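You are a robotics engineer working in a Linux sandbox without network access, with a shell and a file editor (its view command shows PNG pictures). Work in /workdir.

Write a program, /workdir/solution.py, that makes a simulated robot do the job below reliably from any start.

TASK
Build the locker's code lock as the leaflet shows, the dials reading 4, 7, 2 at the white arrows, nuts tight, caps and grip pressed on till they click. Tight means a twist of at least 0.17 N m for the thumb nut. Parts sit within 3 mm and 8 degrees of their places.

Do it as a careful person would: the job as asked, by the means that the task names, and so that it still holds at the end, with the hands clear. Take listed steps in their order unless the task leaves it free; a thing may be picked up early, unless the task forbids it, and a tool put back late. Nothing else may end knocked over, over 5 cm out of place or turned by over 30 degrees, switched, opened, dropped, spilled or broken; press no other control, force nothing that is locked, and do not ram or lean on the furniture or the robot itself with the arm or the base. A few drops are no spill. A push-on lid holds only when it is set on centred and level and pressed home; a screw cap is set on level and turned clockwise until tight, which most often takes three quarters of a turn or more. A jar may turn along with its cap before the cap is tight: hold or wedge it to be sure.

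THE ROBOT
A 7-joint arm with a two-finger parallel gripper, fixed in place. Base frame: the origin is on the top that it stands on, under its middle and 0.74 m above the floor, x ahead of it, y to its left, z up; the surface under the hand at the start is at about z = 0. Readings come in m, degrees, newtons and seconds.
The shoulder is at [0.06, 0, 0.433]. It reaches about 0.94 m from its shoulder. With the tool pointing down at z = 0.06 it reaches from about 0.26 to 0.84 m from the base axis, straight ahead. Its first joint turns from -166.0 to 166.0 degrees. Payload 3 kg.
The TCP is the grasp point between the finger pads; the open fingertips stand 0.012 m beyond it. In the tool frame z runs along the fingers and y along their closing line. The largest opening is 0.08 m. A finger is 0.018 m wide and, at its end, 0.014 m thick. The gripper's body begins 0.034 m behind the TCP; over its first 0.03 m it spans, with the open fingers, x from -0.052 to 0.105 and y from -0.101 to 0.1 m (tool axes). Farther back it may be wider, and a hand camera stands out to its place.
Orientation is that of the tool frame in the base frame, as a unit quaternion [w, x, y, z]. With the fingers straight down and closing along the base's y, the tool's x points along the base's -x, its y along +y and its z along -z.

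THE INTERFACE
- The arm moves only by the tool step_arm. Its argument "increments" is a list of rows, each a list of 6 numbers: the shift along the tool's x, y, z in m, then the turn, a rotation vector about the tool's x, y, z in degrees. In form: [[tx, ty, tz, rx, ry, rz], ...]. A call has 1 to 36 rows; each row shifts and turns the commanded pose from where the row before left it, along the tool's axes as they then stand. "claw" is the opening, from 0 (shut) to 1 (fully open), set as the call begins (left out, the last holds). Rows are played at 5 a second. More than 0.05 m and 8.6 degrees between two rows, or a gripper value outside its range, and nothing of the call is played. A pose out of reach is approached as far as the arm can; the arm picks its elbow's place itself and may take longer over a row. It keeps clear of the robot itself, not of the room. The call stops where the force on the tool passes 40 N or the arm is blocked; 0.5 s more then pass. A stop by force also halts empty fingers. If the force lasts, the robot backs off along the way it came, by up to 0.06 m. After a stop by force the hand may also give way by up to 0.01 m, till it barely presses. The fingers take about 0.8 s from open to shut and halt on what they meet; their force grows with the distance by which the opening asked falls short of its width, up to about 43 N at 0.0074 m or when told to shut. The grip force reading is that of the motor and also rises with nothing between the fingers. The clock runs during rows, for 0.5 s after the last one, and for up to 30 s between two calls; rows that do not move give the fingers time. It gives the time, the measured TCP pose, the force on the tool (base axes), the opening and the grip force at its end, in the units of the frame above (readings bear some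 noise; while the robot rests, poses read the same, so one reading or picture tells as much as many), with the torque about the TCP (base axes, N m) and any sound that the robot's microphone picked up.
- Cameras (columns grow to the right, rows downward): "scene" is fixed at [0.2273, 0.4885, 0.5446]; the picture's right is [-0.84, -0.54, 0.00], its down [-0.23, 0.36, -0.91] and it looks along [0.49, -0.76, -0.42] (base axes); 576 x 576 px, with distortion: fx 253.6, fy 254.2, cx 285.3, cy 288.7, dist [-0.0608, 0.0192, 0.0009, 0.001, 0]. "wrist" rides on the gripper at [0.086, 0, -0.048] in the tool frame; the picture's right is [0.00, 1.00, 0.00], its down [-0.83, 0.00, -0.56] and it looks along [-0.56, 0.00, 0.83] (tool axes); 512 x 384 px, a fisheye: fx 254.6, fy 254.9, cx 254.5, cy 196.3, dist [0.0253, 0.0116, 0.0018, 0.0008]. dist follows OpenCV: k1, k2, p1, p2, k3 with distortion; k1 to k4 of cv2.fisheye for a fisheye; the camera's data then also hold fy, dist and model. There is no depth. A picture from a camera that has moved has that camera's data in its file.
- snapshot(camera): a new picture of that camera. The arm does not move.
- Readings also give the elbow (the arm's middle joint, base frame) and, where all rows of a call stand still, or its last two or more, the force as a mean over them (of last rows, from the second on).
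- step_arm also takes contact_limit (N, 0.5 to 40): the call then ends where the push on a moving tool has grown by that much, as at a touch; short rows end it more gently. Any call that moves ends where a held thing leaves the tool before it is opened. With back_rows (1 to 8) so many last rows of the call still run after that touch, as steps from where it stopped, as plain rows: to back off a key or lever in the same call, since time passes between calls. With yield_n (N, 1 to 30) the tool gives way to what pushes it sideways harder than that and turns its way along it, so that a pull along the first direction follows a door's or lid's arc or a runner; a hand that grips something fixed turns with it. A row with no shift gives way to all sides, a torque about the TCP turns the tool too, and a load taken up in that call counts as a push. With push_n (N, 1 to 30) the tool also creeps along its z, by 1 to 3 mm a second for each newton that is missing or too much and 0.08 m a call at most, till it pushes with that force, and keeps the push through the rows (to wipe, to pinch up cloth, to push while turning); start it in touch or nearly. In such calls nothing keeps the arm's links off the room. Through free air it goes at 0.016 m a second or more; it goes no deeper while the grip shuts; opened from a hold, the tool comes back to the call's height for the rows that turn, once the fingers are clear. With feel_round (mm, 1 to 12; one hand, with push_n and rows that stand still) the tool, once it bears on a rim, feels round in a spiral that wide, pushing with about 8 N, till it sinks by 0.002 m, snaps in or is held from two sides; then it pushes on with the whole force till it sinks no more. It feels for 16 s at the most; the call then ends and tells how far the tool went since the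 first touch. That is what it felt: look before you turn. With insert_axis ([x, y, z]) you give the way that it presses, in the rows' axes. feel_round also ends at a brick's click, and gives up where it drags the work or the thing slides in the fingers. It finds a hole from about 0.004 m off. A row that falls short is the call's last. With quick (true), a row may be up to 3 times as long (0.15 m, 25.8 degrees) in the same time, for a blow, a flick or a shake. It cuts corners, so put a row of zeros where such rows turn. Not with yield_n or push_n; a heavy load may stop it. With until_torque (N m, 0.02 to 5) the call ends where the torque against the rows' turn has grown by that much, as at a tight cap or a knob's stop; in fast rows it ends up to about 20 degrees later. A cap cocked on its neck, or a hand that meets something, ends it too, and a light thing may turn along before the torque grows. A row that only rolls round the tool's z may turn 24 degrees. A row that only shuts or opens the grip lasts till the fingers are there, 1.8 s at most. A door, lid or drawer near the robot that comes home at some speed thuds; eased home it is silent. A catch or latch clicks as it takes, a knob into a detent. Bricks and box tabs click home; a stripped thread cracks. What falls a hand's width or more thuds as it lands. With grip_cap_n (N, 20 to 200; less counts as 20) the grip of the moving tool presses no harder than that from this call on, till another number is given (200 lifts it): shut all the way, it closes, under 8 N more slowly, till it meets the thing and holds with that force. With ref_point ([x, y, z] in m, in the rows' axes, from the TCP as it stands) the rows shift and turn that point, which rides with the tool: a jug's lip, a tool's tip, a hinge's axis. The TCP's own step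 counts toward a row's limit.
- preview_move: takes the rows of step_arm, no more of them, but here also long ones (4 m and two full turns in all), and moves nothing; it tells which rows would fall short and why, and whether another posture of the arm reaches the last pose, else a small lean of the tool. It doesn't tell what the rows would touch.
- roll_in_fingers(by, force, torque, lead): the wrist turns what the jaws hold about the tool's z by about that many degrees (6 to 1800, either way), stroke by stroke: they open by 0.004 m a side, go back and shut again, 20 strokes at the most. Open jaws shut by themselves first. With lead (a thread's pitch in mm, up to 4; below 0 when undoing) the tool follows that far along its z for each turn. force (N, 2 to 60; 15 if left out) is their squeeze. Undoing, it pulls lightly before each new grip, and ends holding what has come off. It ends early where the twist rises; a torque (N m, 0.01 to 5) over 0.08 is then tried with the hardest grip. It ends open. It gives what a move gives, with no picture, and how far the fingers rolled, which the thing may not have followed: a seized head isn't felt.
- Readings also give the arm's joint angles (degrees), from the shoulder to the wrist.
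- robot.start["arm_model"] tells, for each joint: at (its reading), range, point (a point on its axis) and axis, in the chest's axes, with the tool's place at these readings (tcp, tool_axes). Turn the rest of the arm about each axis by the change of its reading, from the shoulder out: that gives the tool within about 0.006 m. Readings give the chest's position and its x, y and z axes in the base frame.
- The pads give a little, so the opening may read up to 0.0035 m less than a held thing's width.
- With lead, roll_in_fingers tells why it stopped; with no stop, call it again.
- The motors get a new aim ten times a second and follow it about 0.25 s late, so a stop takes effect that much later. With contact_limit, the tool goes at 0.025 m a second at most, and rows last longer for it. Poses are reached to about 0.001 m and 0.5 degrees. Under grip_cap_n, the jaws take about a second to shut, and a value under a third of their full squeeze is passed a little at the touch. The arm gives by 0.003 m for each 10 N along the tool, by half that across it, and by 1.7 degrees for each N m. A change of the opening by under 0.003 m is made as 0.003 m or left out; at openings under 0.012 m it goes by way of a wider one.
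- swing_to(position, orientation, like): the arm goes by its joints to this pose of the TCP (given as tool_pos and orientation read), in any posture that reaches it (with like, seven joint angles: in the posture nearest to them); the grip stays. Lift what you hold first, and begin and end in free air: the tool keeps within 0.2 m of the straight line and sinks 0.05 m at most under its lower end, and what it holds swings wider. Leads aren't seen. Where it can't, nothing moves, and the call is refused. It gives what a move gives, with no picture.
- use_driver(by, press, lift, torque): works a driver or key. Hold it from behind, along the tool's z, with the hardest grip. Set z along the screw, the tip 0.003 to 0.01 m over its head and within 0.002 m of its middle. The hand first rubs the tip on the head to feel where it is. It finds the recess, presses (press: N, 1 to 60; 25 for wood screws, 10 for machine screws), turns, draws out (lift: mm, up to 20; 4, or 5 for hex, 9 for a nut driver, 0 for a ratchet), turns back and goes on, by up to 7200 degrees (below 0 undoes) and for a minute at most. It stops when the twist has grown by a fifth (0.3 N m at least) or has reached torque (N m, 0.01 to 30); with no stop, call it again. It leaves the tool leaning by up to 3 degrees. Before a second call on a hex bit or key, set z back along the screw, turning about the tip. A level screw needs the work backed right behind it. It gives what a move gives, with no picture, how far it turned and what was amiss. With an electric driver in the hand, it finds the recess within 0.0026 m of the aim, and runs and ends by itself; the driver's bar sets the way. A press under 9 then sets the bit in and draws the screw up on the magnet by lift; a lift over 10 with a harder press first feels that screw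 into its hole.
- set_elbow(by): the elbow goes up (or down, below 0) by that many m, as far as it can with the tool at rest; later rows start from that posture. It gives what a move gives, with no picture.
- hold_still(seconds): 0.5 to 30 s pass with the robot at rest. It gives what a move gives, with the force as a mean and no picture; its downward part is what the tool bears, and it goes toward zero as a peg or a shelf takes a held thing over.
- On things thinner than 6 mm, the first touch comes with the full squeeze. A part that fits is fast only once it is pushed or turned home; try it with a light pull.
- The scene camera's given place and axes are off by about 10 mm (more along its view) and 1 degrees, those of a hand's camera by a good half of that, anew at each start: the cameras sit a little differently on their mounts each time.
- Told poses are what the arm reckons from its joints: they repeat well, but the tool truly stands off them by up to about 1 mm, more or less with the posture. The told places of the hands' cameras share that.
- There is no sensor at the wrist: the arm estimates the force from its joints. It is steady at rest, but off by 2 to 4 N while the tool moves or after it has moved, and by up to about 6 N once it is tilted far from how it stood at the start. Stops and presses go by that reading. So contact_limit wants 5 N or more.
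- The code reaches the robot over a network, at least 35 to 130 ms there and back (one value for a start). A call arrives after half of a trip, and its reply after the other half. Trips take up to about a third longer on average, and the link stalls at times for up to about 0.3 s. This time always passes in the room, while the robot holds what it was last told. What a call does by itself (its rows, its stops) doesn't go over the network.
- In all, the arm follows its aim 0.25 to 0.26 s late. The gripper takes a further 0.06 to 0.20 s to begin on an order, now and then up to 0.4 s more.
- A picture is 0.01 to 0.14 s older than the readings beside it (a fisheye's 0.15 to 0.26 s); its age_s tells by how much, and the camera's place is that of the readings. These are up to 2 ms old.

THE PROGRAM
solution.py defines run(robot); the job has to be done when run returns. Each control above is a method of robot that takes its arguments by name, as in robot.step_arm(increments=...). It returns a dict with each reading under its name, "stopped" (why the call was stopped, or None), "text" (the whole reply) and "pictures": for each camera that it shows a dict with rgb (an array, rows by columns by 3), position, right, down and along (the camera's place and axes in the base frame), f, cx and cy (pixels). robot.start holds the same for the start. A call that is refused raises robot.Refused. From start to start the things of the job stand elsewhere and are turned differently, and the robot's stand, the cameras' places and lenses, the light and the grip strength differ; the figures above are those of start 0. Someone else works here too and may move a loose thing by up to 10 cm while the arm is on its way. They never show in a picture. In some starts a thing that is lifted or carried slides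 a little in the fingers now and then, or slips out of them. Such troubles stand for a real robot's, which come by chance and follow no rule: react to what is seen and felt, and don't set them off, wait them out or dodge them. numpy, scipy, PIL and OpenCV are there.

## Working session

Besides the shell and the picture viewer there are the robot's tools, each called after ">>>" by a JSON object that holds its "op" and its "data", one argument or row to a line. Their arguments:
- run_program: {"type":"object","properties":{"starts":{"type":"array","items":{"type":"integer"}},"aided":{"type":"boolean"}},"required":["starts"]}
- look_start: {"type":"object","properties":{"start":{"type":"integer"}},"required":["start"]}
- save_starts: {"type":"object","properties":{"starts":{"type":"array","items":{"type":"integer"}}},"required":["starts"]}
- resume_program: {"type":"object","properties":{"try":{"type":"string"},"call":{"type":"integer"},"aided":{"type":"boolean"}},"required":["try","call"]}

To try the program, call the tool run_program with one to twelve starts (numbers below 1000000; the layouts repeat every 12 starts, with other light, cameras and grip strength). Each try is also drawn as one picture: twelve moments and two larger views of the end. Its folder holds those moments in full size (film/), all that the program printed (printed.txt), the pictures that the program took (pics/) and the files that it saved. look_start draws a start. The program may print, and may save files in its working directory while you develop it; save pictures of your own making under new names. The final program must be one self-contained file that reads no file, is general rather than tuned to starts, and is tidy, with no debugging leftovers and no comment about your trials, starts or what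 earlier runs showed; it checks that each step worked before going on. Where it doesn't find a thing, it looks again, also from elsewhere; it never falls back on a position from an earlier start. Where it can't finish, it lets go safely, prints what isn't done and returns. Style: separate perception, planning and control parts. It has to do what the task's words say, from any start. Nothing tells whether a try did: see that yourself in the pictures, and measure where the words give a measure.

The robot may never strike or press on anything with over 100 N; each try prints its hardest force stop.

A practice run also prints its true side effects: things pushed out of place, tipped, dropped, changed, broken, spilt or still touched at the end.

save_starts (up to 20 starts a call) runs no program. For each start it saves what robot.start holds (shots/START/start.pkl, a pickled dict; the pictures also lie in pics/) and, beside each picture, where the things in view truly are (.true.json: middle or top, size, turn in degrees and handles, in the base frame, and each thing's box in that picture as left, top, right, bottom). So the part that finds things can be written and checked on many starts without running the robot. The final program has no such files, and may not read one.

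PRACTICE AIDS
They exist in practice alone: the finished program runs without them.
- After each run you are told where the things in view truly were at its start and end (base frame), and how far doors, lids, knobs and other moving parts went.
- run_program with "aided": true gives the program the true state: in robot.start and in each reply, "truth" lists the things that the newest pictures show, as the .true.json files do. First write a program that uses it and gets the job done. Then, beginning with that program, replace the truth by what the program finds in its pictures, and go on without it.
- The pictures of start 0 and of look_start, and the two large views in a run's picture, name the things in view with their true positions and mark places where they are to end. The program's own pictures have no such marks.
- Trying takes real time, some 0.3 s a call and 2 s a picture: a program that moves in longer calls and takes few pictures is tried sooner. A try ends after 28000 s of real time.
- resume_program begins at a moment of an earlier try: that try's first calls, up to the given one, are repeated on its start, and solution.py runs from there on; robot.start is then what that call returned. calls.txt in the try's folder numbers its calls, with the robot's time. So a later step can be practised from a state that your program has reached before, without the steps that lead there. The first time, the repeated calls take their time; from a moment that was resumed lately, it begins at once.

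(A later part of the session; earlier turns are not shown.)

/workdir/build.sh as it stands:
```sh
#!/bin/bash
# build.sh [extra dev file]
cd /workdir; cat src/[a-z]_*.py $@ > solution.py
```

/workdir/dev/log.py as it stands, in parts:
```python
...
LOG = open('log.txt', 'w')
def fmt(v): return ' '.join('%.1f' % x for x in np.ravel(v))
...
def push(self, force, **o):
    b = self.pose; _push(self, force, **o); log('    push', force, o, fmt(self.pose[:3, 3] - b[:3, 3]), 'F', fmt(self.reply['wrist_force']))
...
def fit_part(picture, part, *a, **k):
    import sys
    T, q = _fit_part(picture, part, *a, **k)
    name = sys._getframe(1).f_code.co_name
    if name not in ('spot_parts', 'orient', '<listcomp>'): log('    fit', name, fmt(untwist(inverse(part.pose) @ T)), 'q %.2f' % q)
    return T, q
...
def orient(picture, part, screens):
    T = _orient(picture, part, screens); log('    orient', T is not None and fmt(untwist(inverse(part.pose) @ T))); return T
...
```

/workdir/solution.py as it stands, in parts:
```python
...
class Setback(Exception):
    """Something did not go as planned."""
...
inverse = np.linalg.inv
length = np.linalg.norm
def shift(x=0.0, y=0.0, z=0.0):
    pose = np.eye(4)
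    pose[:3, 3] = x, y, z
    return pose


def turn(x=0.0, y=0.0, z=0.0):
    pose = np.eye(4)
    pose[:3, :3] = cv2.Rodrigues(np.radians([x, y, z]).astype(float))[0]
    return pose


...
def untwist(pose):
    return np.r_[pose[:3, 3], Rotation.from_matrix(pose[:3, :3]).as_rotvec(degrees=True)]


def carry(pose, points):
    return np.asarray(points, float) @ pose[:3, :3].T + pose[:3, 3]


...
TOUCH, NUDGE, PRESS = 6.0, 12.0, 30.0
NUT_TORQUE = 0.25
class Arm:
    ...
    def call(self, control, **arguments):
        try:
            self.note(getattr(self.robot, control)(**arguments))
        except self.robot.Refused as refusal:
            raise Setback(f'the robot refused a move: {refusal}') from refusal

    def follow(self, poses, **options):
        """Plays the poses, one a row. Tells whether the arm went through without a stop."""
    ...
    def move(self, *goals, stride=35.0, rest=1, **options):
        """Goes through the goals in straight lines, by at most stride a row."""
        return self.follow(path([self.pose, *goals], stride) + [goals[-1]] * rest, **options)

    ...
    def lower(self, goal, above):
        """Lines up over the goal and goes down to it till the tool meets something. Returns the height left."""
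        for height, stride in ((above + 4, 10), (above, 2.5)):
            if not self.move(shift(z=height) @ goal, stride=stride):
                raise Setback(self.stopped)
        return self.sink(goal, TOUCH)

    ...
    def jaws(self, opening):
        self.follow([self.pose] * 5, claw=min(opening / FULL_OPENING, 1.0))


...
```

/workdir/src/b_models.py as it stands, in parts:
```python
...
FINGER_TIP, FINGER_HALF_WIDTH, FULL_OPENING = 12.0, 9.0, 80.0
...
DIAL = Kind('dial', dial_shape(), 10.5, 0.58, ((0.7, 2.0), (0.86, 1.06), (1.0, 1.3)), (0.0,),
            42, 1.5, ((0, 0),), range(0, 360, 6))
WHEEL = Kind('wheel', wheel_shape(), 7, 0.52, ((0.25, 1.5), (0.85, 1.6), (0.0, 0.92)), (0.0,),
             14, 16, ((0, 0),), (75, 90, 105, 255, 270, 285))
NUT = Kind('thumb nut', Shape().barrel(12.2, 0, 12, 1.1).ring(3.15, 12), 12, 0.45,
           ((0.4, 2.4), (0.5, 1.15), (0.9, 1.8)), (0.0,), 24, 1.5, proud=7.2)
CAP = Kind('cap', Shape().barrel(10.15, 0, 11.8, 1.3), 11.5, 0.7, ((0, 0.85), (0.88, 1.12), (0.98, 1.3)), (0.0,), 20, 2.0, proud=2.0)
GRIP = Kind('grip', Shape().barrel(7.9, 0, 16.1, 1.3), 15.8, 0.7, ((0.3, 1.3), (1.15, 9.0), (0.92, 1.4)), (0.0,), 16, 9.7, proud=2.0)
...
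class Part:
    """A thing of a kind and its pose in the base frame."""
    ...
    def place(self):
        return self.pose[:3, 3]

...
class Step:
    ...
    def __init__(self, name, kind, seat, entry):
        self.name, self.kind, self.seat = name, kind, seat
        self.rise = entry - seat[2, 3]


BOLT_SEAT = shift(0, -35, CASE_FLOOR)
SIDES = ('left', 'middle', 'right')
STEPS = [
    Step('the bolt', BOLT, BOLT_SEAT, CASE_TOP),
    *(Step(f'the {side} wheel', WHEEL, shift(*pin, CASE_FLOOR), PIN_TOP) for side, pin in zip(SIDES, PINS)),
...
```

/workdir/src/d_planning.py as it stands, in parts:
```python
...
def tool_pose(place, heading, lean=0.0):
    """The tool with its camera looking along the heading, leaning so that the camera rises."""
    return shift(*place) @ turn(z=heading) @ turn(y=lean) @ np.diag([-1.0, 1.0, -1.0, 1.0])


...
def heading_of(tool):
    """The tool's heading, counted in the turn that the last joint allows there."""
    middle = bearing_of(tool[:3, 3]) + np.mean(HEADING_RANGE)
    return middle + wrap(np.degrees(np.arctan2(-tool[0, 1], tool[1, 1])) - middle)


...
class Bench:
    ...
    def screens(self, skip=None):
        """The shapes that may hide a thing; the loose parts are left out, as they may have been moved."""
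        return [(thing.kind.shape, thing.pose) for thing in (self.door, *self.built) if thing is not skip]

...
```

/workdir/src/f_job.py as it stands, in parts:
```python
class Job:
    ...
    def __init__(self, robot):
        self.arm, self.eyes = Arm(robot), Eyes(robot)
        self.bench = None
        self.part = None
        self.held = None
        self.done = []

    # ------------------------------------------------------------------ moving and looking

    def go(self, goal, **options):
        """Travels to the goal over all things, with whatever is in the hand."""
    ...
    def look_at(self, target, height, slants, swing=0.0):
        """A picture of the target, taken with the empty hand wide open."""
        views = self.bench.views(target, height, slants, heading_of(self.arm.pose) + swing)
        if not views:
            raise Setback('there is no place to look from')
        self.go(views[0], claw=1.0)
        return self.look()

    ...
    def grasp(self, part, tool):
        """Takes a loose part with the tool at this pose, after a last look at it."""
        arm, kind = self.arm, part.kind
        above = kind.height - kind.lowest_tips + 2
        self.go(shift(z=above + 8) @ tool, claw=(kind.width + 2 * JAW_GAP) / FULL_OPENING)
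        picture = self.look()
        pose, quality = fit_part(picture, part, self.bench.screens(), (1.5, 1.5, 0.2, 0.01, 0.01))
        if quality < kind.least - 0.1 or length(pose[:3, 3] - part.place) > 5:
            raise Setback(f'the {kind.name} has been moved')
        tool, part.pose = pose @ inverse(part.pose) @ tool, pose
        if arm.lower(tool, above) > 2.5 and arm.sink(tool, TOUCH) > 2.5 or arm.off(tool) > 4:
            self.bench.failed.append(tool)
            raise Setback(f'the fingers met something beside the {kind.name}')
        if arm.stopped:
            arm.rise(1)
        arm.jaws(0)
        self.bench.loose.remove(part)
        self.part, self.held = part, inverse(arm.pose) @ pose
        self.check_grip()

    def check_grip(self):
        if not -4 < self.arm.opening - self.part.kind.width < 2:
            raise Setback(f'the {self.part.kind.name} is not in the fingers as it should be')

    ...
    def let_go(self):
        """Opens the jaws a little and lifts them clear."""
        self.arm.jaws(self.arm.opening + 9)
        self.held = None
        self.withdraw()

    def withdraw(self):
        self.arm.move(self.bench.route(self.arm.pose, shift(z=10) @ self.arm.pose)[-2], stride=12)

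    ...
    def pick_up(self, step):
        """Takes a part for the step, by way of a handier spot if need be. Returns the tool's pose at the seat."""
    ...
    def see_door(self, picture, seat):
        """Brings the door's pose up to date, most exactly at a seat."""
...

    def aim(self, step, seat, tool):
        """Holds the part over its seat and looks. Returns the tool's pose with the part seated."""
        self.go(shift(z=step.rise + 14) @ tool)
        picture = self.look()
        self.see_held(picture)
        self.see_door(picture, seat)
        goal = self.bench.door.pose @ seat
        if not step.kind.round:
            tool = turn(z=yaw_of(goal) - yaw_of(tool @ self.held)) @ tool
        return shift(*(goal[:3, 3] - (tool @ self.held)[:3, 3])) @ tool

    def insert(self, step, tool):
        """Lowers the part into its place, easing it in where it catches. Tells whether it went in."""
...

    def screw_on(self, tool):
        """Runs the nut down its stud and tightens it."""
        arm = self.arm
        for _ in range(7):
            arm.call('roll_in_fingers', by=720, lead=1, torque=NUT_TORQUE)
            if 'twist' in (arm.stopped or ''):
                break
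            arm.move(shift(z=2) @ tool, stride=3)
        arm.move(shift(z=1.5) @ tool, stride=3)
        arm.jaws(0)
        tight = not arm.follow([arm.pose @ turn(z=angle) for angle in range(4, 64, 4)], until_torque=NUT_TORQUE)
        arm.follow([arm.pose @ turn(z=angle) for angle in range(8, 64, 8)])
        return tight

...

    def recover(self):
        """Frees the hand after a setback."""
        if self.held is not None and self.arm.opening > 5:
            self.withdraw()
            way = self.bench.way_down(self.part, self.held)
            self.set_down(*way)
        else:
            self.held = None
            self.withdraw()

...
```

```bash
cd /workdir && cat src/d_planning.py dev/log.py dev/off.py; ls runs | tail -5
```

```text
# ============================================================================ planning

SHOULDER = np.array([60.0, 0.0, 433.0])
WRIST_BEHIND, WRIST_ASIDE = 207.0, 88.0
STRETCH_RANGE = (218.0, 716.0)
HEADING_RANGE = (-108.0, 198.0)
CAMERA_AT = (86.0, 0.0, -48.0)
PLINTH = Shape().block(-250, 145, -145, 228, 0, 105)
LEAFLET_SIDE = Shape().block(-900, 900, 0, 300, -500, 0)
LEAFLET_SIDE_AT = shift(y=BOARD[3] + 36) @ turn(x=65)
JAW_GAP = 5.0


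def tool_pose(place, heading, lean=0.0):
    """The tool with its camera looking along the heading, leaning so that the camera rises."""
    return shift(*place) @ turn(z=heading) @ turn(y=lean) @ np.diag([-1.0, 1.0, -1.0, 1.0])


def at_height(tool, height):
    return shift(z=height - tool[2, 3]) @ tool


def lean_of(tool):
    return 180 - tilt_of(tool)


def viewpoint(target, heading, lean, height, slant):
    """The tool's pose from which the camera sees the target from a height, slant off the vertical."""
    eye = carry(shift(*target) @ turn(z=heading), (-height * np.tan(np.radians(slant)), 0, height))
    return tool_pose(eye - carry(tool_pose((0, 0, 0), heading, lean), CAMERA_AT), heading, lean)


def bearing_of(place):
    return np.degrees(np.arctan2(place[1] - SHOULDER[1], place[0] - SHOULDER[0]))


def distance_out(place):
    return length(place[:2] - SHOULDER[:2])


def heading_of(tool):
    """The tool's heading, counted in the turn that the last joint allows there."""
    middle = bearing_of(tool[:3, 3]) + np.mean(HEADING_RANGE)
    return middle + wrap(np.degrees(np.arctan2(-tool[0, 1], tool[1, 1])) - middle)


def ease_of(tool):
    """One well within the arm's reach and the last joint's range, below zero outside them."""
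    flange = carry(tool, (0, 0, -WRIST_BEHIND)) - SHOULDER
    along = flange @ tool[:3, 2]
    stretch = np.hypot(along, np.sqrt(flange @ flange - along ** 2) - WRIST_ASIDE)
    heading = heading_of(tool) - bearing_of(tool[:3, 3])
    return min(1.0, (STRETCH_RANGE[1] - stretch) / 25, (stretch - STRETCH_RANGE[0]) / 40,
               (heading - HEADING_RANGE[0]) / 25, (HEADING_RANGE[1] - heading) / 15,
               (distance_out(tool[:3, 3]) - (165 if heading > 150 else 212)) / 20)


def path(corners, stride, swing=8.0):
    """Tool poses along straight lines through the corners, without the first."""
    poses = []
    for ends in zip(corners[:-1], corners[1:]):
        places = np.array([tool[:3, 3] for tool in ends])
        headings = np.array([heading_of(tool) for tool in ends])
        leans = np.array([untwist(inverse(tool_pose(tool[:3, 3], heading)) @ tool)[3:]
                          for tool, heading in zip(ends, headings)])
        angle = np.hypot(headings[1] - headings[0], length(leans[1] - leans[0]))
        count = max(1, int(np.ceil(max(length(places[1] - places[0]) / stride, angle / swing))))
        for share in np.arange(1, count + 1) / count:
            mix = np.array([1 - share, share])
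            poses.append(tool_pose(mix @ places, mix @ headings) @ turn(*(mix @ leans)))
    return poses


def upper_hull(heights):
    """The indices of the corners of a string that is drawn tight over the heights."""
    corners = [0]
    while corners[-1] < len(heights) - 1:
        ahead = np.arange(corners[-1] + 1, len(heights))
        slopes = (heights[ahead] - heights[corners[-1]]) / (ahead - corners[-1])
        corners.append(ahead[np.flatnonzero(slopes > slopes.max() - 1e-6)[-1]])
    return corners


def holds(kind, leans, tips):
    """The tool's poses, in a part's frame, in which it can hold the part."""
    for lean, place, heading in itertools.product(leans, kind.grasp_at, kind.headings or (0,)):
        sine, cosine = np.sin(np.radians(lean)), np.cos(np.radians(lean))
        height = tips + FINGER_TIP * cosine + FINGER_HALF_WIDTH * abs(sine)
        yield shift(*place) @ turn(z=heading) @ tool_pose((7 * sine, 0, height), 0, lean)


def alike(kind, pose):
    """The poses in which a part lies just as it does in this one."""
    return [pose @ turn(z=yaw) for yaw in (range(0, 360, 15) if kind.round else (0,))]


def best_first(rated):
    return [item for merit, item in sorted(rated, key=lambda pair: -pair[0]) if np.isfinite(merit)]


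def around(place, reach):
    return place[0] - reach, place[0] + reach, place[1] - reach, place[1] + reach


class Bench:
    """What is known of the work place: the door, the parts built onto it, the loose ones and their battens."""

    def __init__(self, door):
        self.board = door
        self.door = Part(DOOR, door)
        self.built = []
        self.loose = []
        self.battens = []
        self.failed = []

    def things(self, skip=None):
        return [thing for thing in (self.door, *self.built, *self.loose, *self.battens) if thing is not skip]

    def screens(self, skip=None):
        """The shapes that may hide a thing; the loose parts are left out, as they may have been moved."""
        return [(thing.kind.shape, thing.pose) for thing in (self.door, *self.built) if thing is not skip]

    def tops(self, skip=None):
        return np.vstack([carry(thing.pose, thing.kind.tops) for thing in self.things(skip)])

    def move_door(self, pose):
        change = levelled(pose) @ inverse(self.door.pose)
        for thing in (self.door, *self.built):
            thing.pose = change @ thing.pose

    def update(self, seen, judged):
        """Takes in the parts seen, in place of those that were judged anew or stood where they stand."""
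        self.loose = [part for part in self.loose if part not in judged and not any(map(part.overlaps, seen))] + seen
        for part in seen:
            if part.kind in BATTENS and abs(part.place[2] - self.board[2, 3] - part.kind.rests[0]) < 3:
                under = Part(BATTENS[part.kind], at_height(part.pose, self.board[2, 3]))
                self.battens = [other for other in self.battens if not other.overlaps(under)] + [under]

    def lacks(self, kind):
        """Whether fewer parts of the kind are known than the leaflet takes."""
        return sum(part.kind is kind for part in self.built + self.loose) < sum(step.kind is kind for step in STEPS)

    def merit(self, tool, hand, tops):
        """How good a pose is for the hand among the things' tops; minus infinity if it won't do."""
        ease = ease_of(tool)
        if ease < 0:
            return -np.inf
        corners = carry(tool, hand.corners())
        near = tops[(length(tops[:, :2] - tool[:2, 3], axis=1) < 150) & (tops[:, 2] > corners[:, 2].min() - 12)]
        gap = min(hand.distance(carry(inverse(tool), near)).min(initial=12), PLINTH.distance(corners).min(),
                  LEAFLET_SIDE.distance(carry(inverse(self.board @ LEAFLET_SIDE_AT), corners)).min())
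        failures = sum(length(other[:3, 3] - tool[:3, 3]) < 70 and abs(heading_of(other) - heading_of(tool)) < 25
                       for other in self.failed)
        return ease + gap / 6 - 1.5 * failures if gap > 0.3 else -np.inf

    def grasps(self, part, goal, leans, tips, heading):
        """Pairs of tool poses that take the part up and set it at the goal, the best first."""
        hand, tops = hand_shape(part.kind.width + 2 * JAW_GAP), self.tops(part)

        def best(pose, hold, lift, liked):
            tools = [turned @ hold for turned in alike(part.kind, pose)]
            return max(((self.merit(tool, hand, tops) - abs(heading_of(tool) - liked) / 400, tool)
                        for tool in tools if ease_of(shift(z=lift) @ tool) >= 0),
                       key=lambda pair: pair[0], default=(-np.inf, None))

        plans = []
        for hold in holds(part.kind, leans, tips):
            start, up = best(part.pose, hold, 25, heading)
            if np.isfinite(start):
                end, down = best(goal, hold, 35, bearing_of(goal[:3, 3]) + np.mean(HEADING_RANGE))
                plans.append((start + end - lean_of(hold) / 16, (up, down)))
        return best_first(plans)

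    def grasp_for(self, part, step, heading):
        """The best pair of tool poses that takes the part to the step's seat, or None."""
        plans = self.grasps(part, self.door.pose @ step.seat, part.kind.leans, part.kind.tips, heading)
        return plans[0] if plans else None

    def free_spots(self, part):
        """Poses on the bare board in which the part could lie, clear of all things, the handiest first."""
        kind, others = part.kind, self.things(part)
        tops = np.vstack([carry(other.pose, other.kind.tops) for other in others if other.kind is not DOOR]
                         + [carry(self.door.pose, grid(-130, 130, -75, 75, 10))])
        rated = []
        for place in carry(self.board, grid(*(np.array(BOARD) + (30, -30, 25, -25)), 20)):
            awkward = max(abs(distance_out(place) - 500) - 130, 0)
            if awkward > 70 or length(tops[:, :2] - place[:2], axis=1).min() < 28:
                continue
            for yaw in (0,) if kind.round else range(0, 360, 30):
                pose = shift(*place) @ turn(z=yaw_of(self.board) + yaw)
                x, y, _ = carry(inverse(self.board) @ pose, kind.foot).T
                edge = min(x.min() - BOARD[0], BOARD[1] - x.max(), y.min() - BOARD[2], BOARD[3] - y.max())
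                gap = kind.shape.distance(carry(inverse(pose), tops) * (1, 1, 0) + (0, 0, 3)).min()
                if edge > 10 and gap > 15:
                    rated.append((min(gap, 45) / 15 + min(edge, 30) / 30 - awkward / 30 - length(place - part.place) / 150, pose))
        return best_first(rated)

    def way_nearer(self, part, step, heading):
        """A spot on the board from which the part can go to its seat, and the tool poses that take it there."""
        for spot in self.free_spots(part)[:150]:
            plans = self.grasps(part, spot, (-14, -8, 0, 8, 16, 24, 32, 40), part.kind.lowest_tips, heading)
            there = part.pose
            part.pose = spot
            onward = plans and self.grasp_for(part, step, heading)
            part.pose = there
            if onward:
                return spot, *plans[0]
        return None

    def way_down(self, part, held):
        """A spot on the board for the part in the hand and the tool's pose there, or None."""
        hand, tops = hand_shape(part.kind.width + 2 * JAW_GAP), self.tops()
        for spot in self.free_spots(part):
            for pose in alike(part.kind, spot):
                if self.merit(pose @ inverse(held), hand, tops) > 1:
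                    return pose, pose @ inverse(held)
        return None

    def views(self, target, height, slants, heading):
        """Tool poses from which to look at the target; the first slant and the heading are preferred."""
        hand, tops, rated = hand_shape(FULL_OPENING), self.tops(), []
        for slant, lean, swing in itertools.product(slants, (0, 15, 30, 40), range(-180, 180, 20)):
            if 14 <= slant + lean <= 45:
                tool = viewpoint(target, heading + swing, lean, height + 0.9 * lean, slant)
                rated.append((self.merit(tool, hand, tops) - lean / 30 - abs(slant - slants[0]) / 6 - abs(swing) / 200, tool))
        return best_first(rated)

    def route(self, start, goal, load=None):
        """The corners of a low way over all things; load holds a carried part's points in the tool's frame."""
        line = [start, *path([start, goal], 15.0)]
        tops = self.tops()
        ground = self.board[2, 3] + (BOLT.height + 8 if load is None else 0)
        body = hand_shape(FULL_OPENING).corners()
        body = body[body[:, 2] <= -34]
        tips = [(x, y, FINGER_TIP) for x in (-9, 9) for y in (-55, 55)]
        heights = []
        for tool in line:
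            apart = length(tops[:, :2] - tool[:2, 3], axis=1)
            needs = [tool[2, 3]]
            for points in (body, tips) if load is None else (body, tips, load):
                offsets = carry(tool, points) - tool[:3, 3]
                under = tops[apart < length(offsets[:, :2], axis=1).max() + 12, 2]
                needs.append(under.max(initial=ground) + 8 - offsets[:, 2].min())
            heights.append(max(needs))
        return [at_height(line[index], heights[index]) for index in upper_hull(np.array(heights))] + [goal]




# ---------------------------------------------------------------- dev hooks
import pickle, os, time, traceback
LOG = open('log.txt', 'w')
def fmt(v): return ' '.join('%.1f' % x for x in np.ravel(v))
def log(*a): print(*a, file=LOG, flush=True)
N = {'pic': 0, 'call': 0, 'time': 0}
_look = Eyes.look
def look(self, tool, opening):
    p = _look(self, tool, opening); N['call'] += 1; N['pic'] += 1
    import sys
    f = sys._getframe(2); name = f.f_code.co_name
    if name == 'look_at': name = f.f_back.f_code.co_name
    pickle.dump({'data': p.data, 'opening': p.opening, 'tool': p.tool, 'pose': p.pose}, open('p%d.pkl' % N['pic'], 'wb'))
    log('  pic', N['pic'], name)
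    return p
Eyes.look = look
_note = Arm.note
def note(self, reply):
    _note(self, reply); self.reply = reply; N['call'] += 1; N['time'] = reply['time']
    heard = [l for l in reply['text'].splitlines() if l.startswith('heard')]
    if heard or (self.stopped and 'contact' not in self.stopped and 'touch' not in self.stopped): log('    !! t%.0f' % N['time'], self.stopped, heard, 'op %.1f' % self.opening, 'at', fmt(self.pose[:3, 3]))
Arm.note = note
_sink = Arm.sink
def sink(self, goal, limit):
    r = _sink(self, goal, limit); log('    sink', limit, 'err', fmt(self.pose[:3, 3] - goal[:3, 3]), 'F', fmt(self.reply['wrist_force']), 'stop' if self.stopped else ''); return r
Arm.sink = sink
_push = Arm.push
def push(self, force, **o):
    b = self.pose; _push(self, force, **o); log('    push', force, o, fmt(self.pose[:3, 3] - b[:3, 3]), 'F', fmt(self.reply['wrist_force']))
Arm.push = push
_refine = refine
def refine(picture, shape, pose, spreads, windows=(4, 3, 2, 1.5, 1.5), screens=(), pivot=None):
    import sys
    T, q = _refine(picture, shape, pose, spreads, windows, screens, pivot)
    name = sys._getframe(1).f_code.co_name
    if name.startswith('see_'):
        pv = pose if pivot is None else pivot
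        log('   ', name, fmt(untwist(inverse(pv) @ T @ inverse(pose) @ pv)), 'q %.2f' % q)
    return T, q
_fit_part = fit_part
def fit_part(picture, part, *a, **k):
    import sys
    T, q = _fit_part(picture, part, *a, **k)
    name = sys._getframe(1).f_code.co_name
    if name not in ('spot_parts', 'orient', '<listcomp>'): log('    fit', name, fmt(untwist(inverse(part.pose) @ T)), 'q %.2f' % q)
    return T, q
_orient = orient
def orient(picture, part, screens):
    T = _orient(picture, part, screens); log('    orient', T is not None and fmt(untwist(inverse(part.pose) @ T))); return T
_update = Bench.update
def update(self, seen, judged):
    old = list(self.loose); _update(self, seen, judged)
    def d(p): return '%s(%s)' % (p.kind.name, ' '.join('%.0f' % v for v in carry(inverse(self.board), p.place)))
    def diff(A, B): return [d(p) for p in A if not any(o.kind is p.kind and length(o.place - p.place) < 6 for o in B)]
    if diff(old, self.loose) or diff(self.loose, old): log('    gone', diff(old, self.loose), 'new', diff(self.loose, old))
Bench.update = update
ALL = {k.name: k for k in (*KINDS, DOOR)}
def pack(ps): return [(p.kind.name if p.kind.name in ALL else ('b' if p.kind is BATTENS[BOLT] else 'c'), p.pose) for p in ps]
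def unpack(ps): return [Part({**ALL, 'b': BATTENS[BOLT], 'c': BATTENS[COVER]}[n], T) for n, T in ps]
_fit = Job.fit
def fit(self, step):
    b = self.bench; i = STEPS.index(step)
    if not os.path.exists('state%d.pkl' % i):
        pickle.dump((self.eyes.mounts, self.eyes.correction, b.board, b.door.pose, pack(b.loose), pack(b.built), pack(b.battens)), open('state%d.pkl' % i, 'wb'))
    log('STEP', i, step.name, 'call~%d t %.1f' % (N['call'], N['time']))
    try: _fit(self, step)
    except Setback as e:
        log('  SETBACK', e); raise
Job.fit = fit
_run = run
def run(robot):
    if os.path.exists('/workdir/dev/resume.txt') and robot.start['time'] > 0:
        f = open('/workdir/dev/resume.txt').read().strip(); i = int(f.split('state')[-1].split('.')[0])
        def find_door(self):
            self.eyes.mounts, self.eyes.correction, board, door, loose, built, battens = pickle.load(open(f, 'rb'))
            b = self.bench = Bench(board); b.door.pose = door; b.loose, b.built, b.battens = unpack(loose), unpack(built), unpack(battens)
            self.done = STEPS[:i]
        Job.find_door = find_door
    try: _run(robot)
    except Exception:
        log(traceback.format_exc()); print('CRASH', traceback.format_exc()[-300:])
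import glob,pickle,sys,time,json
from PIL import Image
for f in sorted(glob.glob('/workdir/src/[a-z]_*.py')): exec(compile(open(f).read(),f,'exec'))
M0=shift(86,0,-47.15);M0[:3,:3]=Rotation.from_matrix([[0,-.8268,-.5625],[1,0,0],[0,-.5625,.8268]]).as_matrix()
def wp(data,opening=80,mount=None):
    p=Picture(data,opening);p.tool=p.told@inverse(M0);p.pose=p.tool@(M0 if mount is None else mount);return p
def L(run,n,mount=None):
    d=pickle.load(open(f'/workdir/runs/{run}/{n}.pkl','rb'));return wp(d['r']['pictures']['wrist'],d['last']['opening']*1000,mount)
def draw(p,items,scale=3,at=None,size=(400,300)):
    if at is not None:
        c=p.pixels(np.array(at,float));M=np.array([[scale,0,size[0]/2-c[0]*scale],[0,scale,size[1]/2-c[1]*scale]])
    else: M=np.array([[scale,0,0],[0,scale,0.]]);size=tuple(int(v*scale) for v in p.image.shape[1::-1])
    im=cv2.warpAffine(p.data['rgb'],M,tuple(size),flags=cv2.INTER_CUBIC)
    for sh,T in items:
        P,_=sh.edges(carry(inverse(T),p.eye));uv=p.pixels(carry(T,P))
        for u in uv@M[:,:2].T+M[:,2]:
            if np.all(np.abs(u)<1e4):cv2.circle(im,(int(u[0]*16),int(u[1]*16)),11,(255,0,255),-1,cv2.LINE_AA,4)
    return im
def sheet(ims,cols,name='/tmp/l1.png'):
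    ims=list(ims);ims+=[ims[0]*0]*(-len(ims)%cols)
    Image.fromarray(np.vstack([np.hstack(ims[i:i+cols]) for i in range(0,len(ims),cols)])).save(name)
np.set_printoptions(precision=2,suppress=True,linewidth=160)
def P(run,n):
    d=pickle.load(open(glob.glob(f'/workdir/runs/{run}*')[0]+f'/{n}.pkl','rb'));p=Picture(d['data'],d['opening']);p.tool=d['tool'];p.pose=d['pose'];return p
def S(run,n):
    return pickle.load(open(glob.glob(f'/workdir/runs/{run}*')[0]+f'/state{n}.pkl','rb'))
LAY=[(BOLT, -315, 120, 6, 0), (COVER, 260, 155, 8, 0), (WHEEL, -190, -40, 0, 50), (WHEEL, -190, 30, 0, -35), (WHEEL, -190, 100, 0, 100),
 (DIAL, 190, 60, 0, 20), (DIAL, 260, 60, 0, -80), (DIAL, 330, 60, 0, 130), (CAP, 190, -15, 0, 0), (CAP, 250, -15, 0, 0), (CAP, 310, -15, 0, 0),
 (NUT, -270, 40, 0, 0), (NUT, -335, 40, 0, 0), (GRIP, -270, -30, 0, 0)]
def C(s,n):
    door,mount,told=pickle.load(open('/workdir/dev/cal18.pkl','rb'))[s]
    p=P(f'018_start{s}',n);p.tool=p.told@inverse(told);p.pose=p.tool@mount;return p,door
018_start20
018_start21
018_start22
018_start23
019_start22
```

View /workdir/start0/pics/000_scene.png

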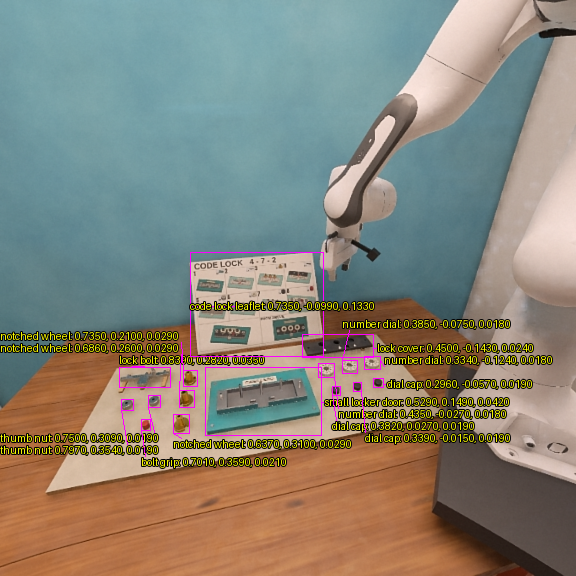

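```bash
cd /workdir && python - <<'EOF'
s=open('src/f_job.py').read()
s=s.replace("""        self.held = None
        self.done = []
""","""        self.held = None
        self.placed = None
        self.done = []
""")
s=s.replace("""        self.part, self.held = part, inverse(arm.pose) @ pose
        self.check_grip()
""","""        self.part, self.held = part, centred(kind, inverse(arm.pose) @ pose)
        self.check_grip()
""")
a=s.index("    def screw_on(self, tool):")
b=s.index("    def recover(self):")
s=s[:a]+'''    def place(self, step):
        """Takes a part and sets it on its seat. Returns the tool's pose there."""
        tool = self.pick_up(step)
        for _ in range(3):
            tool = self.aim(step, tool)
            if self.insert(step, tool):
                self.check_grip()
                self.part.pose = self.bench.door.pose @ step.seat
                return tool
        raise Setback(f'{step.name} would not go in')

    def screw_on(self, tool):
        """Runs the nut down its stud and tightens it. Tells whether the twist rose."""
        arm = self.arm
        for _ in range(7):
            arm.call('roll_in_fingers', by=720, lead=1, torque=NUT_TORQUE)
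            if 'twist' in (arm.stopped or ''):
                break
            arm.move(shift(z=2) @ tool, stride=3)
        arm.move(shift(z=1.5) @ tool, stride=3)
        arm.jaws(0)
        tight = not arm.follow([arm.pose @ turn(z=angle) for angle in range(4, 64, 4)], until_torque=NUT_TORQUE)
        arm.follow([arm.pose @ turn(z=angle) for angle in range(8, 64, 8)])
        return tight

    def press_on(self, tool):
        """Presses a cap or the grip home with the shut fingertips. Tells whether it clicked."""
        arm, kind = self.arm, self.part.kind
        top = carry(self.part.pose, (0, 0, kind.face + FINGER_TIP))
        over = tool_pose(top, heading_of(tool))
        self.go(shift(z=12) @ over, claw=0.0)
        arm.lower(shift(z=-2) @ over, kind.proud + 5)
        arm.push(PRESS)
        if 'snap' not in arm.heard:
            arm.move(shift(z=-8) @ arm.pose, stride=0.7)
        self.withdraw()
        return 'snap' in arm.heard

    def see_seated(self, step, swing):
        """The pose in which the step's part is seen to sit, or None."""
        bench, kind = self.bench, step.kind
        picture = self.look_at(carry(bench.door.pose, step.seat[:3, 3]), 170 if kind.long else 125,
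                               (30, 22, 38) if kind.round else (0, 8, 16), swing)
        self.see_door(picture, step.seat)
        spreads = (0.3, 0.3, 3, 0.01, 0.01) if kind.round else (2, 2, 0.3, 0.01, 0.01)
        pose, quality = max((fit_part(picture, Part(kind, bench.door.pose @ shift(z=lift) @ step.seat), bench.screens(), spreads)
                             for lift in {0, kind.proud / 2, kind.proud}), key=lambda fit: fit[1])
        if quality < kind.least - 0.1:
            return None
        return orient(picture, Part(kind, pose), bench.screens()) if kind in (WHEEL, DIAL) else pose

    def confirm(self, step):
        """Checks by eye that the part sits in its place."""
        bench = self.bench
        for swing in (0, 120, -120):
            pose = self.see_seated(step, swing)
            if pose is not None and step.fulfilled(inverse(bench.door.pose) @ pose):
                bench.built.append(Part(step.kind, pose))
                return
        print('UNCONFIRMED', step.name)
        bench.built.append(Part(step.kind, bench.door.pose @ step.seat))

    def fit(self, step):
        """Takes a part and fits it as the step says."""
        arm, kind = self.arm, step.kind
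        arm.heard = ''
        tool = self.place(step)
        fast = kind is not NUT or self.screw_on(tool)
        self.let_go()
        if kind in (CAP, GRIP) and 'snap' not in arm.heard:
            fast = self.press_on(tool)
        self.confirm(step)
        if not fast:
            print('NOT FAST', step.name)

'''+s[b:]
s=s.replace("""    def aim(self, step, seat, tool):""","""    def aim(self, step, tool):""")
s=s.replace("""        self.see_door(picture, seat)
        goal = self.bench.door.pose @ seat
""","""        self.see_door(picture, step.seat)
        goal = self.bench.door.pose @ step.seat
""")
open('src/f_job.py','w').write(s)

s=open('src/b_models.py').read()
s=s.replace("""        self.rise = entry - seat[2, 3]
""","""        self.rise = entry - seat[2, 3]

    def fulfilled(self, pose):
        \"\"\"Whether a part at this pose in the door's frame sits in its place.\"\"\"
        error = untwist(inverse(self.seat) @ pose)
        return length(error[:3]) < (1.5 if self.kind.round else 2.7) and abs(error[5]) < 7
""")
open('src/b_models.py','w').write(s)

s=open('src/d_planning.py').read()
s=s.replace('''def alike(kind, pose):''','''def centred(kind, held):
    """A part's pose in the tool's frame once the jaws have drawn it to their middle."""
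    places = [carry(held, (*place, kind.tips)) for place in kind.grasp_at]
    return shift(y=-min(places, key=length)[1]) @ held


def alike(kind, pose):''')
open('src/d_planning.py','w').write(s)

s=open('dev/log.py').read()
s=s.replace("'contact' not in self.stopped and 'touch' not in self.stopped","'changed by as much' not in self.stopped")
s=s.replace("""def log(*a): print(*a, file=LOG, flush=True)""","""_print = print
def log(*a): _print(*a, file=LOG, flush=True)
def print(*a): _print(*a); log('  PRINT', *a)""")
s=s.replace("if name not in ('spot_parts', 'orient', '<listcomp>'): log('    fit', name, fmt(untwist(inverse(part.pose) @ T)), 'q %.2f' % q)","if name not in ('spot_parts', 'orient', '<listcomp>'): log('    fit', name, fmt(untwist(inverse(part.pose) @ T)), 'q %.2f' % q)")
open('dev/log.py','w').write(s)
EOF
rm -f dev/resume.txt; ./build.sh dev/log.py && python -c "import ast;ast.parse(open('solution.py').read())"
```

```text
(no output)
```

>>> {"op": "run_program", "data": {
  "starts": [24]
}}

```text
start 24: the program ran to its end; ended at 451 s after 151 calls; force stops 0; side effects: none; picture: runs/020_start24/film.png
truly, at the start (base frame, m): small locker door middle [0.529, 0.149, 0.042], turned -136.0 degrees; lock bolt middle [0.839, 0.282, 0.035], turned -136.0 degrees; lock cover middle [0.45, -0.143, 0.024], turned -136.0 degrees; notched wheel middle [0.637, 0.31, 0.029], turned -86.0 degrees; number dial middle [0.435, -0.027, 0.018], turned -116.0 degrees; notched wheel middle [0.686, 0.26, 0.029], turned -171.0 degrees; number dial middle [0.385, -0.075, 0.018], turned 144.0 degrees; notched wheel middle [0.735, 0.21, 0.029], turned -36.0 degrees; number dial middle [0.334, -0.124, 0.018], turned -6.0 degrees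; dial cap middle [0.382, 0.027, 0.019], turned -136.0 degrees; dial cap middle [0.339, -0.015, 0.019], turned -136.0 degrees; dial cap middle [0.296, -0.057, 0.019], turned -136.0 degrees; thumb nut middle [0.75, 0.309, 0.019], turned -136.0 degrees; thumb nut middle [0.797, 0.354, 0.019], turned -136.0 degrees; bolt grip middle [0.701, 0.359, 0.021], turned -136.0 degrees; cream work board middle [0.55, 0.128, 0.01], turned -136.0 degrees
truly, at the end (base frame, m): small locker door middle [0.529, 0.149, 0.042], turned -136.0 degrees; lock bolt middle [0.505, 0.174, 0.046], turned -136.0 degrees; lock cover middle [0.45, -0.143, 0.024], turned -136.0 degrees; notched wheel middle [0.631, 0.28, 0.024], turned -27.0 degrees; number dial middle [0.435, -0.027, 0.018], turned -116.0 degrees; notched wheel middle [0.567, 0.183, 0.046], turned -138.0 degrees; number dial middle [0.385, -0.075, 0.018], turned 144.0 degrees; notched wheel middle [0.531, 0.147, 0.046], turned -136.0 degrees; number dial middle [0.334, -0.124, 0.018], turned -6.0 degrees; dial cap middle [0.382, 0.027, 0.019], turned -136.0 degrees; dial cap middle [0.339, -0.015, 0.019], turned -136.0 degrees; dial cap middle [0.296, -0.057, 0.019], turned -136.0 degrees; thumb nut middle [0.75, 0.309, 0.019], turned -136.0 degrees; thumb nut middle [0.797, 0.354, 0.019], turned -136.0 degrees; bolt grip middle [0.701, 0.359, 0.021], turned -136.0 degrees; cream work board middle [0.55, 0.128, 0.01], turned -136.0 degrees
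the middle wheel: stopped in row 6: the held thing left the tool; the commanded pose is now the measured one
the right wheel: the wheel is no longer where it was seen
the right wheel: the wheel is no longer where it was seen
the right wheel: the wheel is no longer where it was seen
the right wheel: the wheel is no longer where it was seen
CRASH Traceback (most recent call last):
  File "solution.py", line 1563, in run
    try: _run(robot)
         ~~~~^^^^^^^
  File "solution.py", line 1480, in run
    job.build()
    ~~~~~~~~~^^
  File "solution.py", line 1474, in build
    raise Setback(step.name)
<run_path>.Setback: the right wheel
```

```bash
cd /workdir && cat runs/020_start24/log.txt | cut -c1-230 | head -120; ls runs/020_start24 | head -80
```

```text
  pic 1 find_door
  pic 2 find_door
  pic 3 find_door
  pic 4 find_door
  pic 5 find_door
  pic 6 find_door
  pic 7 find_door
  pic 8 survey
    gone [] new ['wheel(-191 -41 -0)', 'dial(190 60 0)', 'wheel(-191 30 -0)']
  pic 9 survey
    gone [] new ['bolt(-315 120 6)', 'wheel(-190 100 -0)', 'grip(-270 -32 -0)', 'thumb nut(-336 39 -0)', 'thumb nut(-270 39 -0)']
  pic 10 survey
    gone [] new ['dial(330 60 -0)', 'dial(260 60 -0)', 'cap(189 -16 -0)', 'cap(250 -16 -0)', 'cap(310 -16 -0)']
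  pic 11 survey
    gone [] new ['cover(261 154 8)']
STEP 0 the bolt call~25 t 63.5
  pic 12 inspect
  pic 13 grasp
    fit grasp 0.3 -0.9 0.0 0.0 -0.0 0.4 q 0.74
    sink 6.0 err -0.3 -0.1 -0.4 F 1.9 0.6 0.2 
  pic 14 aim
    see_held 0.0 -0.1 -0.1 -0.1 -0.4 -0.6 q 0.63
    see_door 0.2 -0.5 0.1 -0.1 0.0 0.1 q 0.86
    sink 6.0 err 0.3 0.2 1.8 F -1.3 0.7 0.7 stop
  pic 15 see_seated
    see_door -0.1 -0.0 -0.2 -0.1 0.2 -0.0 q 0.88
    fit <genexpr> -1.3 0.6 -0.5 -0.0 -0.0 0.2 q 0.72
STEP 1 the left wheel call~45 t 109.2
  pic 16 inspect
    orient 0.1 0.0 -0.0 0.0 0.0 -33.0
  pic 17 grasp
    fit grasp 0.3 0.0 -0.1 -0.0 0.0 -0.0 q 0.77
    sink 6.0 err -0.5 -0.1 0.5 F 0.6 -1.1 -0.4 
  pic 18 aim
    see_held -0.2 0.1 -0.0 -0.0 -0.6 -0.0 q 0.76
    see_door -0.1 0.2 0.3 0.1 0.0 -0.0 q 0.89
    sink 6.0 err -0.6 0.2 1.8 F 0.3 1.4 -0.2 stop
  pic 19 see_seated
    see_door -0.2 -0.2 -0.6 -0.0 -0.1 0.0 q 0.86
    fit <genexpr> -0.5 0.1 -0.1 0.0 0.0 -0.0 q 0.69
    orient 0.2 -0.3 0.0 0.0 0.0 -1.0
STEP 2 the middle wheel call~62 t 141.0
  pic 20 inspect
    orient 0.3 -0.3 -0.0 0.0 -0.0 50.0
  pic 21 grasp
    fit grasp 0.5 -0.1 -0.1 -0.0 0.0 -0.0 q 0.78
    sink 6.0 err -0.1 -0.1 -0.5 F 1.0 1.0 -0.3 
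    !! t158 stopped in row 6: the held thing left the tool; the commanded pose is now the measured one [] op 0.0 at 578.2 219.3 104.5
  SETBACK stopped in row 6: the held thing left the tool; the commanded pose is now the measured one
  PRINT the middle wheel: stopped in row 6: the held thing left the tool; the commanded pose is now the measured one
STEP 2 the middle wheel call~72 t 159.0
  pic 22 inspect
    orient 0.2 -0.1 -0.0 -0.0 0.0 101.0
  pic 23 grasp
    fit grasp 0.3 0.9 -0.1 0.0 0.0 -0.0 q 0.74
    sink 6.0 err -0.6 -0.4 0.6 F 0.1 1.5 -0.3 
  pic 24 aim
    see_held 0.3 0.2 -0.0 0.0 -0.1 0.3 q 0.74
    see_door 0.5 1.1 0.3 0.0 0.2 -0.0 q 0.89
    sink 6.0 err -0.1 0.4 1.8 F -0.4 0.7 1.4 
  pic 25 see_seated
    see_door -0.2 0.1 -0.3 0.0 0.1 -0.1 q 0.89
    fit <genexpr> -0.2 0.1 0.3 -0.0 0.0 -0.0 q 0.85
    orient -0.0 0.0 0.0 -0.0 0.0 -0.0
STEP 3 the right wheel call~91 t 195.3
  pic 26 survey
    gone ['dial(260 60 -0)'] new ['dial(250 55 -0)']
  pic 27 survey
  pic 28 survey
    gone ['dial(250 55 -0)'] new ['dial(260 60 -0)']
  pic 29 survey
  pic 30 survey
  pic 31 survey
    gone ['cap(310 -15 -0)', 'cap(250 -15 -0)', 'cap(190 -16 -0)'] new []
  pic 32 survey
  pic 33 survey
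  pic 34 survey
    gone [] new ['wheel(-162 -19 -0)']
  pic 35 inspect
    gone ['wheel(-162 -19 -0)'] new []
  SETBACK the wheel is no longer where it was seen
  PRINT the right wheel: the wheel is no longer where it was seen
STEP 3 the right wheel call~114 t 304.1
  pic 36 survey
  pic 37 survey
    gone [] new ['bolt(-145 -8 6)']
  pic 38 survey
    gone [] new ['cap(190 -15 0)', 'cap(250 -15 -0)', 'cap(310 -15 -0)']
  pic 39 survey
  pic 40 survey
  pic 41 survey
    gone ['cap(250 -15 -0)', 'cap(190 -16 0)'] new []
  pic 42 survey
  pic 43 survey
    gone ['bolt(-145 -8 6)', 'dial(191 61 -0)'] new ['thumb nut(191 67 0)']
  pic 44 survey
    gone [] new ['wheel(-162 -22 0)']
  pic 45 inspect
    gone ['wheel(-162 -22 0)'] new []
  SETBACK the wheel is no longer where it was seen
  PRINT the right wheel: the wheel is no longer where it was seen
STEP 3 the right wheel call~141 t 418.9
  pic 46 survey
    gone ['thumb nut(191 67 0)'] new ['dial(190 60 -0)', 'wheel(-157 -15 -0)', 'cap(190 -16 -0)']
  pic 47 inspect
    gone ['wheel(-157 -15 -0)'] new []
  SETBACK the wheel is no longer where it was seen
  PRINT the right wheel: the wheel is no longer where it was seen
STEP 3 the right wheel call~146 t 435.1
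  pic 48 survey
    gone [] new ['wheel(-152 -17 0)']
  pic 49 inspect
    gone ['wheel(-152 -17 0)'] new []
  SETBACK the wheel is no longer where it was seen
  PRINT the right wheel: the wheel is no longer where it was seen
Traceback (most recent call last):
  File "solution.py", line 1563, in run
    try: _run(robot)
         ~~~~^^^^^^^
  File "solution.py", line 1480, in run
calls.txt
film
film.png
log.txt
p1.pkl
p10.pkl
p11.pkl
p12.pkl
p13.pkl
p14.pkl
p15.pkl
p16.pkl
p17.pkl
p18.pkl
p19.pkl
p2.pkl
p20.pkl
p21.pkl
p22.pkl
p23.pkl
p24.pkl
p25.pkl
p26.pkl
p27.pkl
p28.pkl
p29.pkl
p3.pkl
p30.pkl
p31.pkl
p32.pkl
p33.pkl
p34.pkl
p35.pkl
p36.pkl
p37.pkl
p38.pkl
p39.pkl
p4.pkl
p40.pkl
p41.pkl
p42.pkl
p43.pkl
p44.pkl
p45.pkl
p46.pkl
p47.pkl
p48.pkl
p49.pkl
p5.pkl
p6.pkl
p7.pkl
p8.pkl
p9.pkl
pics
printed.txt
solution.py
state0.pkl
state1.pkl
state2.pkl
state3.pkl
```

View /workdir/runs/020_start24/film.png

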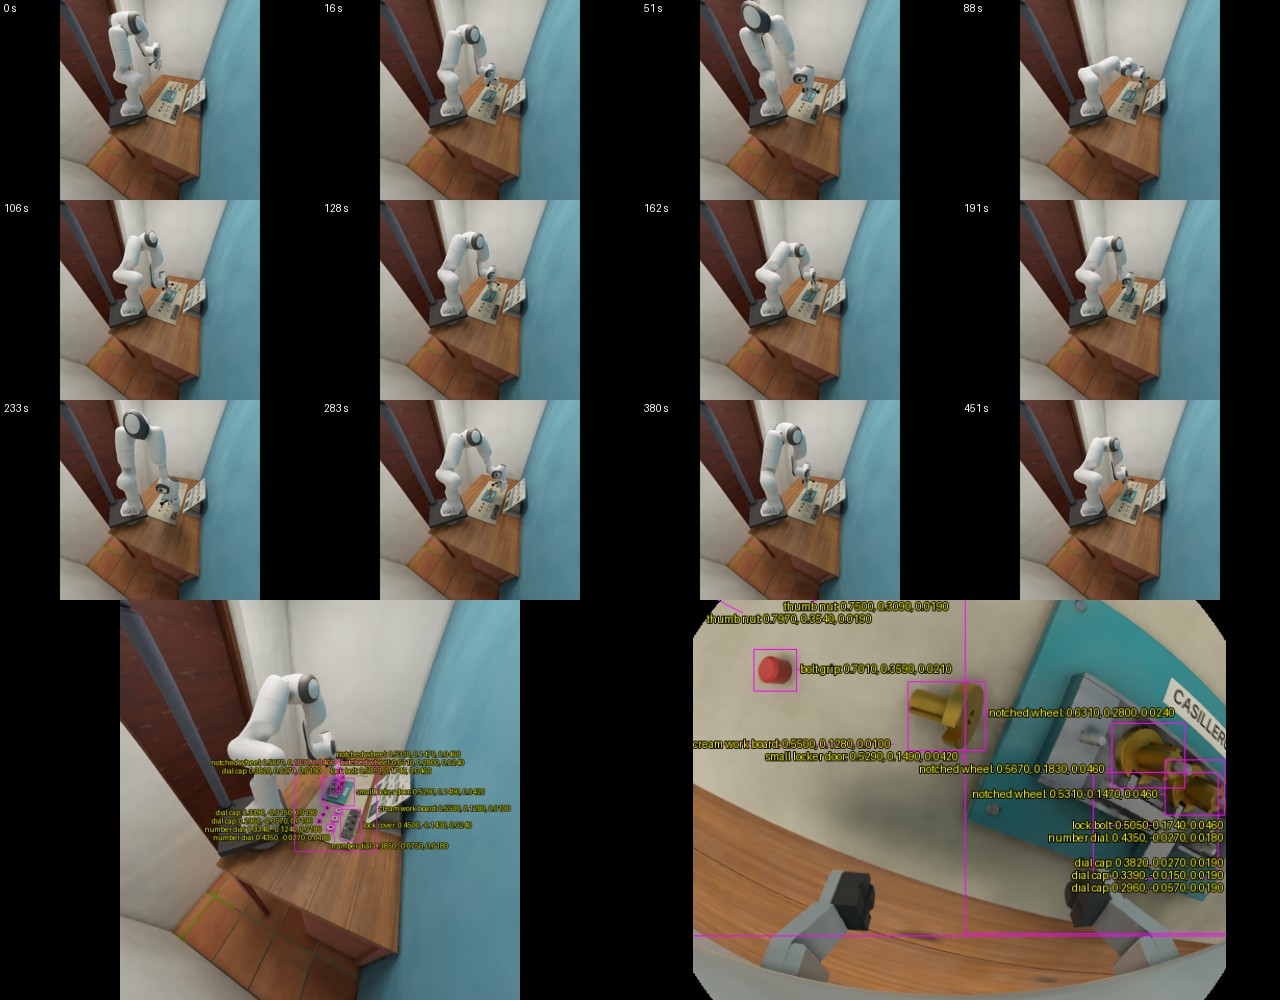

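```bash
cd /workdir && cat runs/020_start24/calls.txt | sed -n 60,75p | cut -c1-200
```

```text
60 138.0 s step_arm
61 141.0 s step_arm
62 141.1 s snapshot
63 144.0 s step_arm
64 144.1 s snapshot
65 150.0 s step_arm
66 150.1 s snapshot
67 151.1 s step_arm
68 152.3 s step_arm
69 154.5 s step_arm
70 156.4 s step_arm
71 158.0 s step_arm
72 159.0 s step_arm
73 162.3 s step_arm
74 162.3 s snapshot
75 169.4 s step_arm
```

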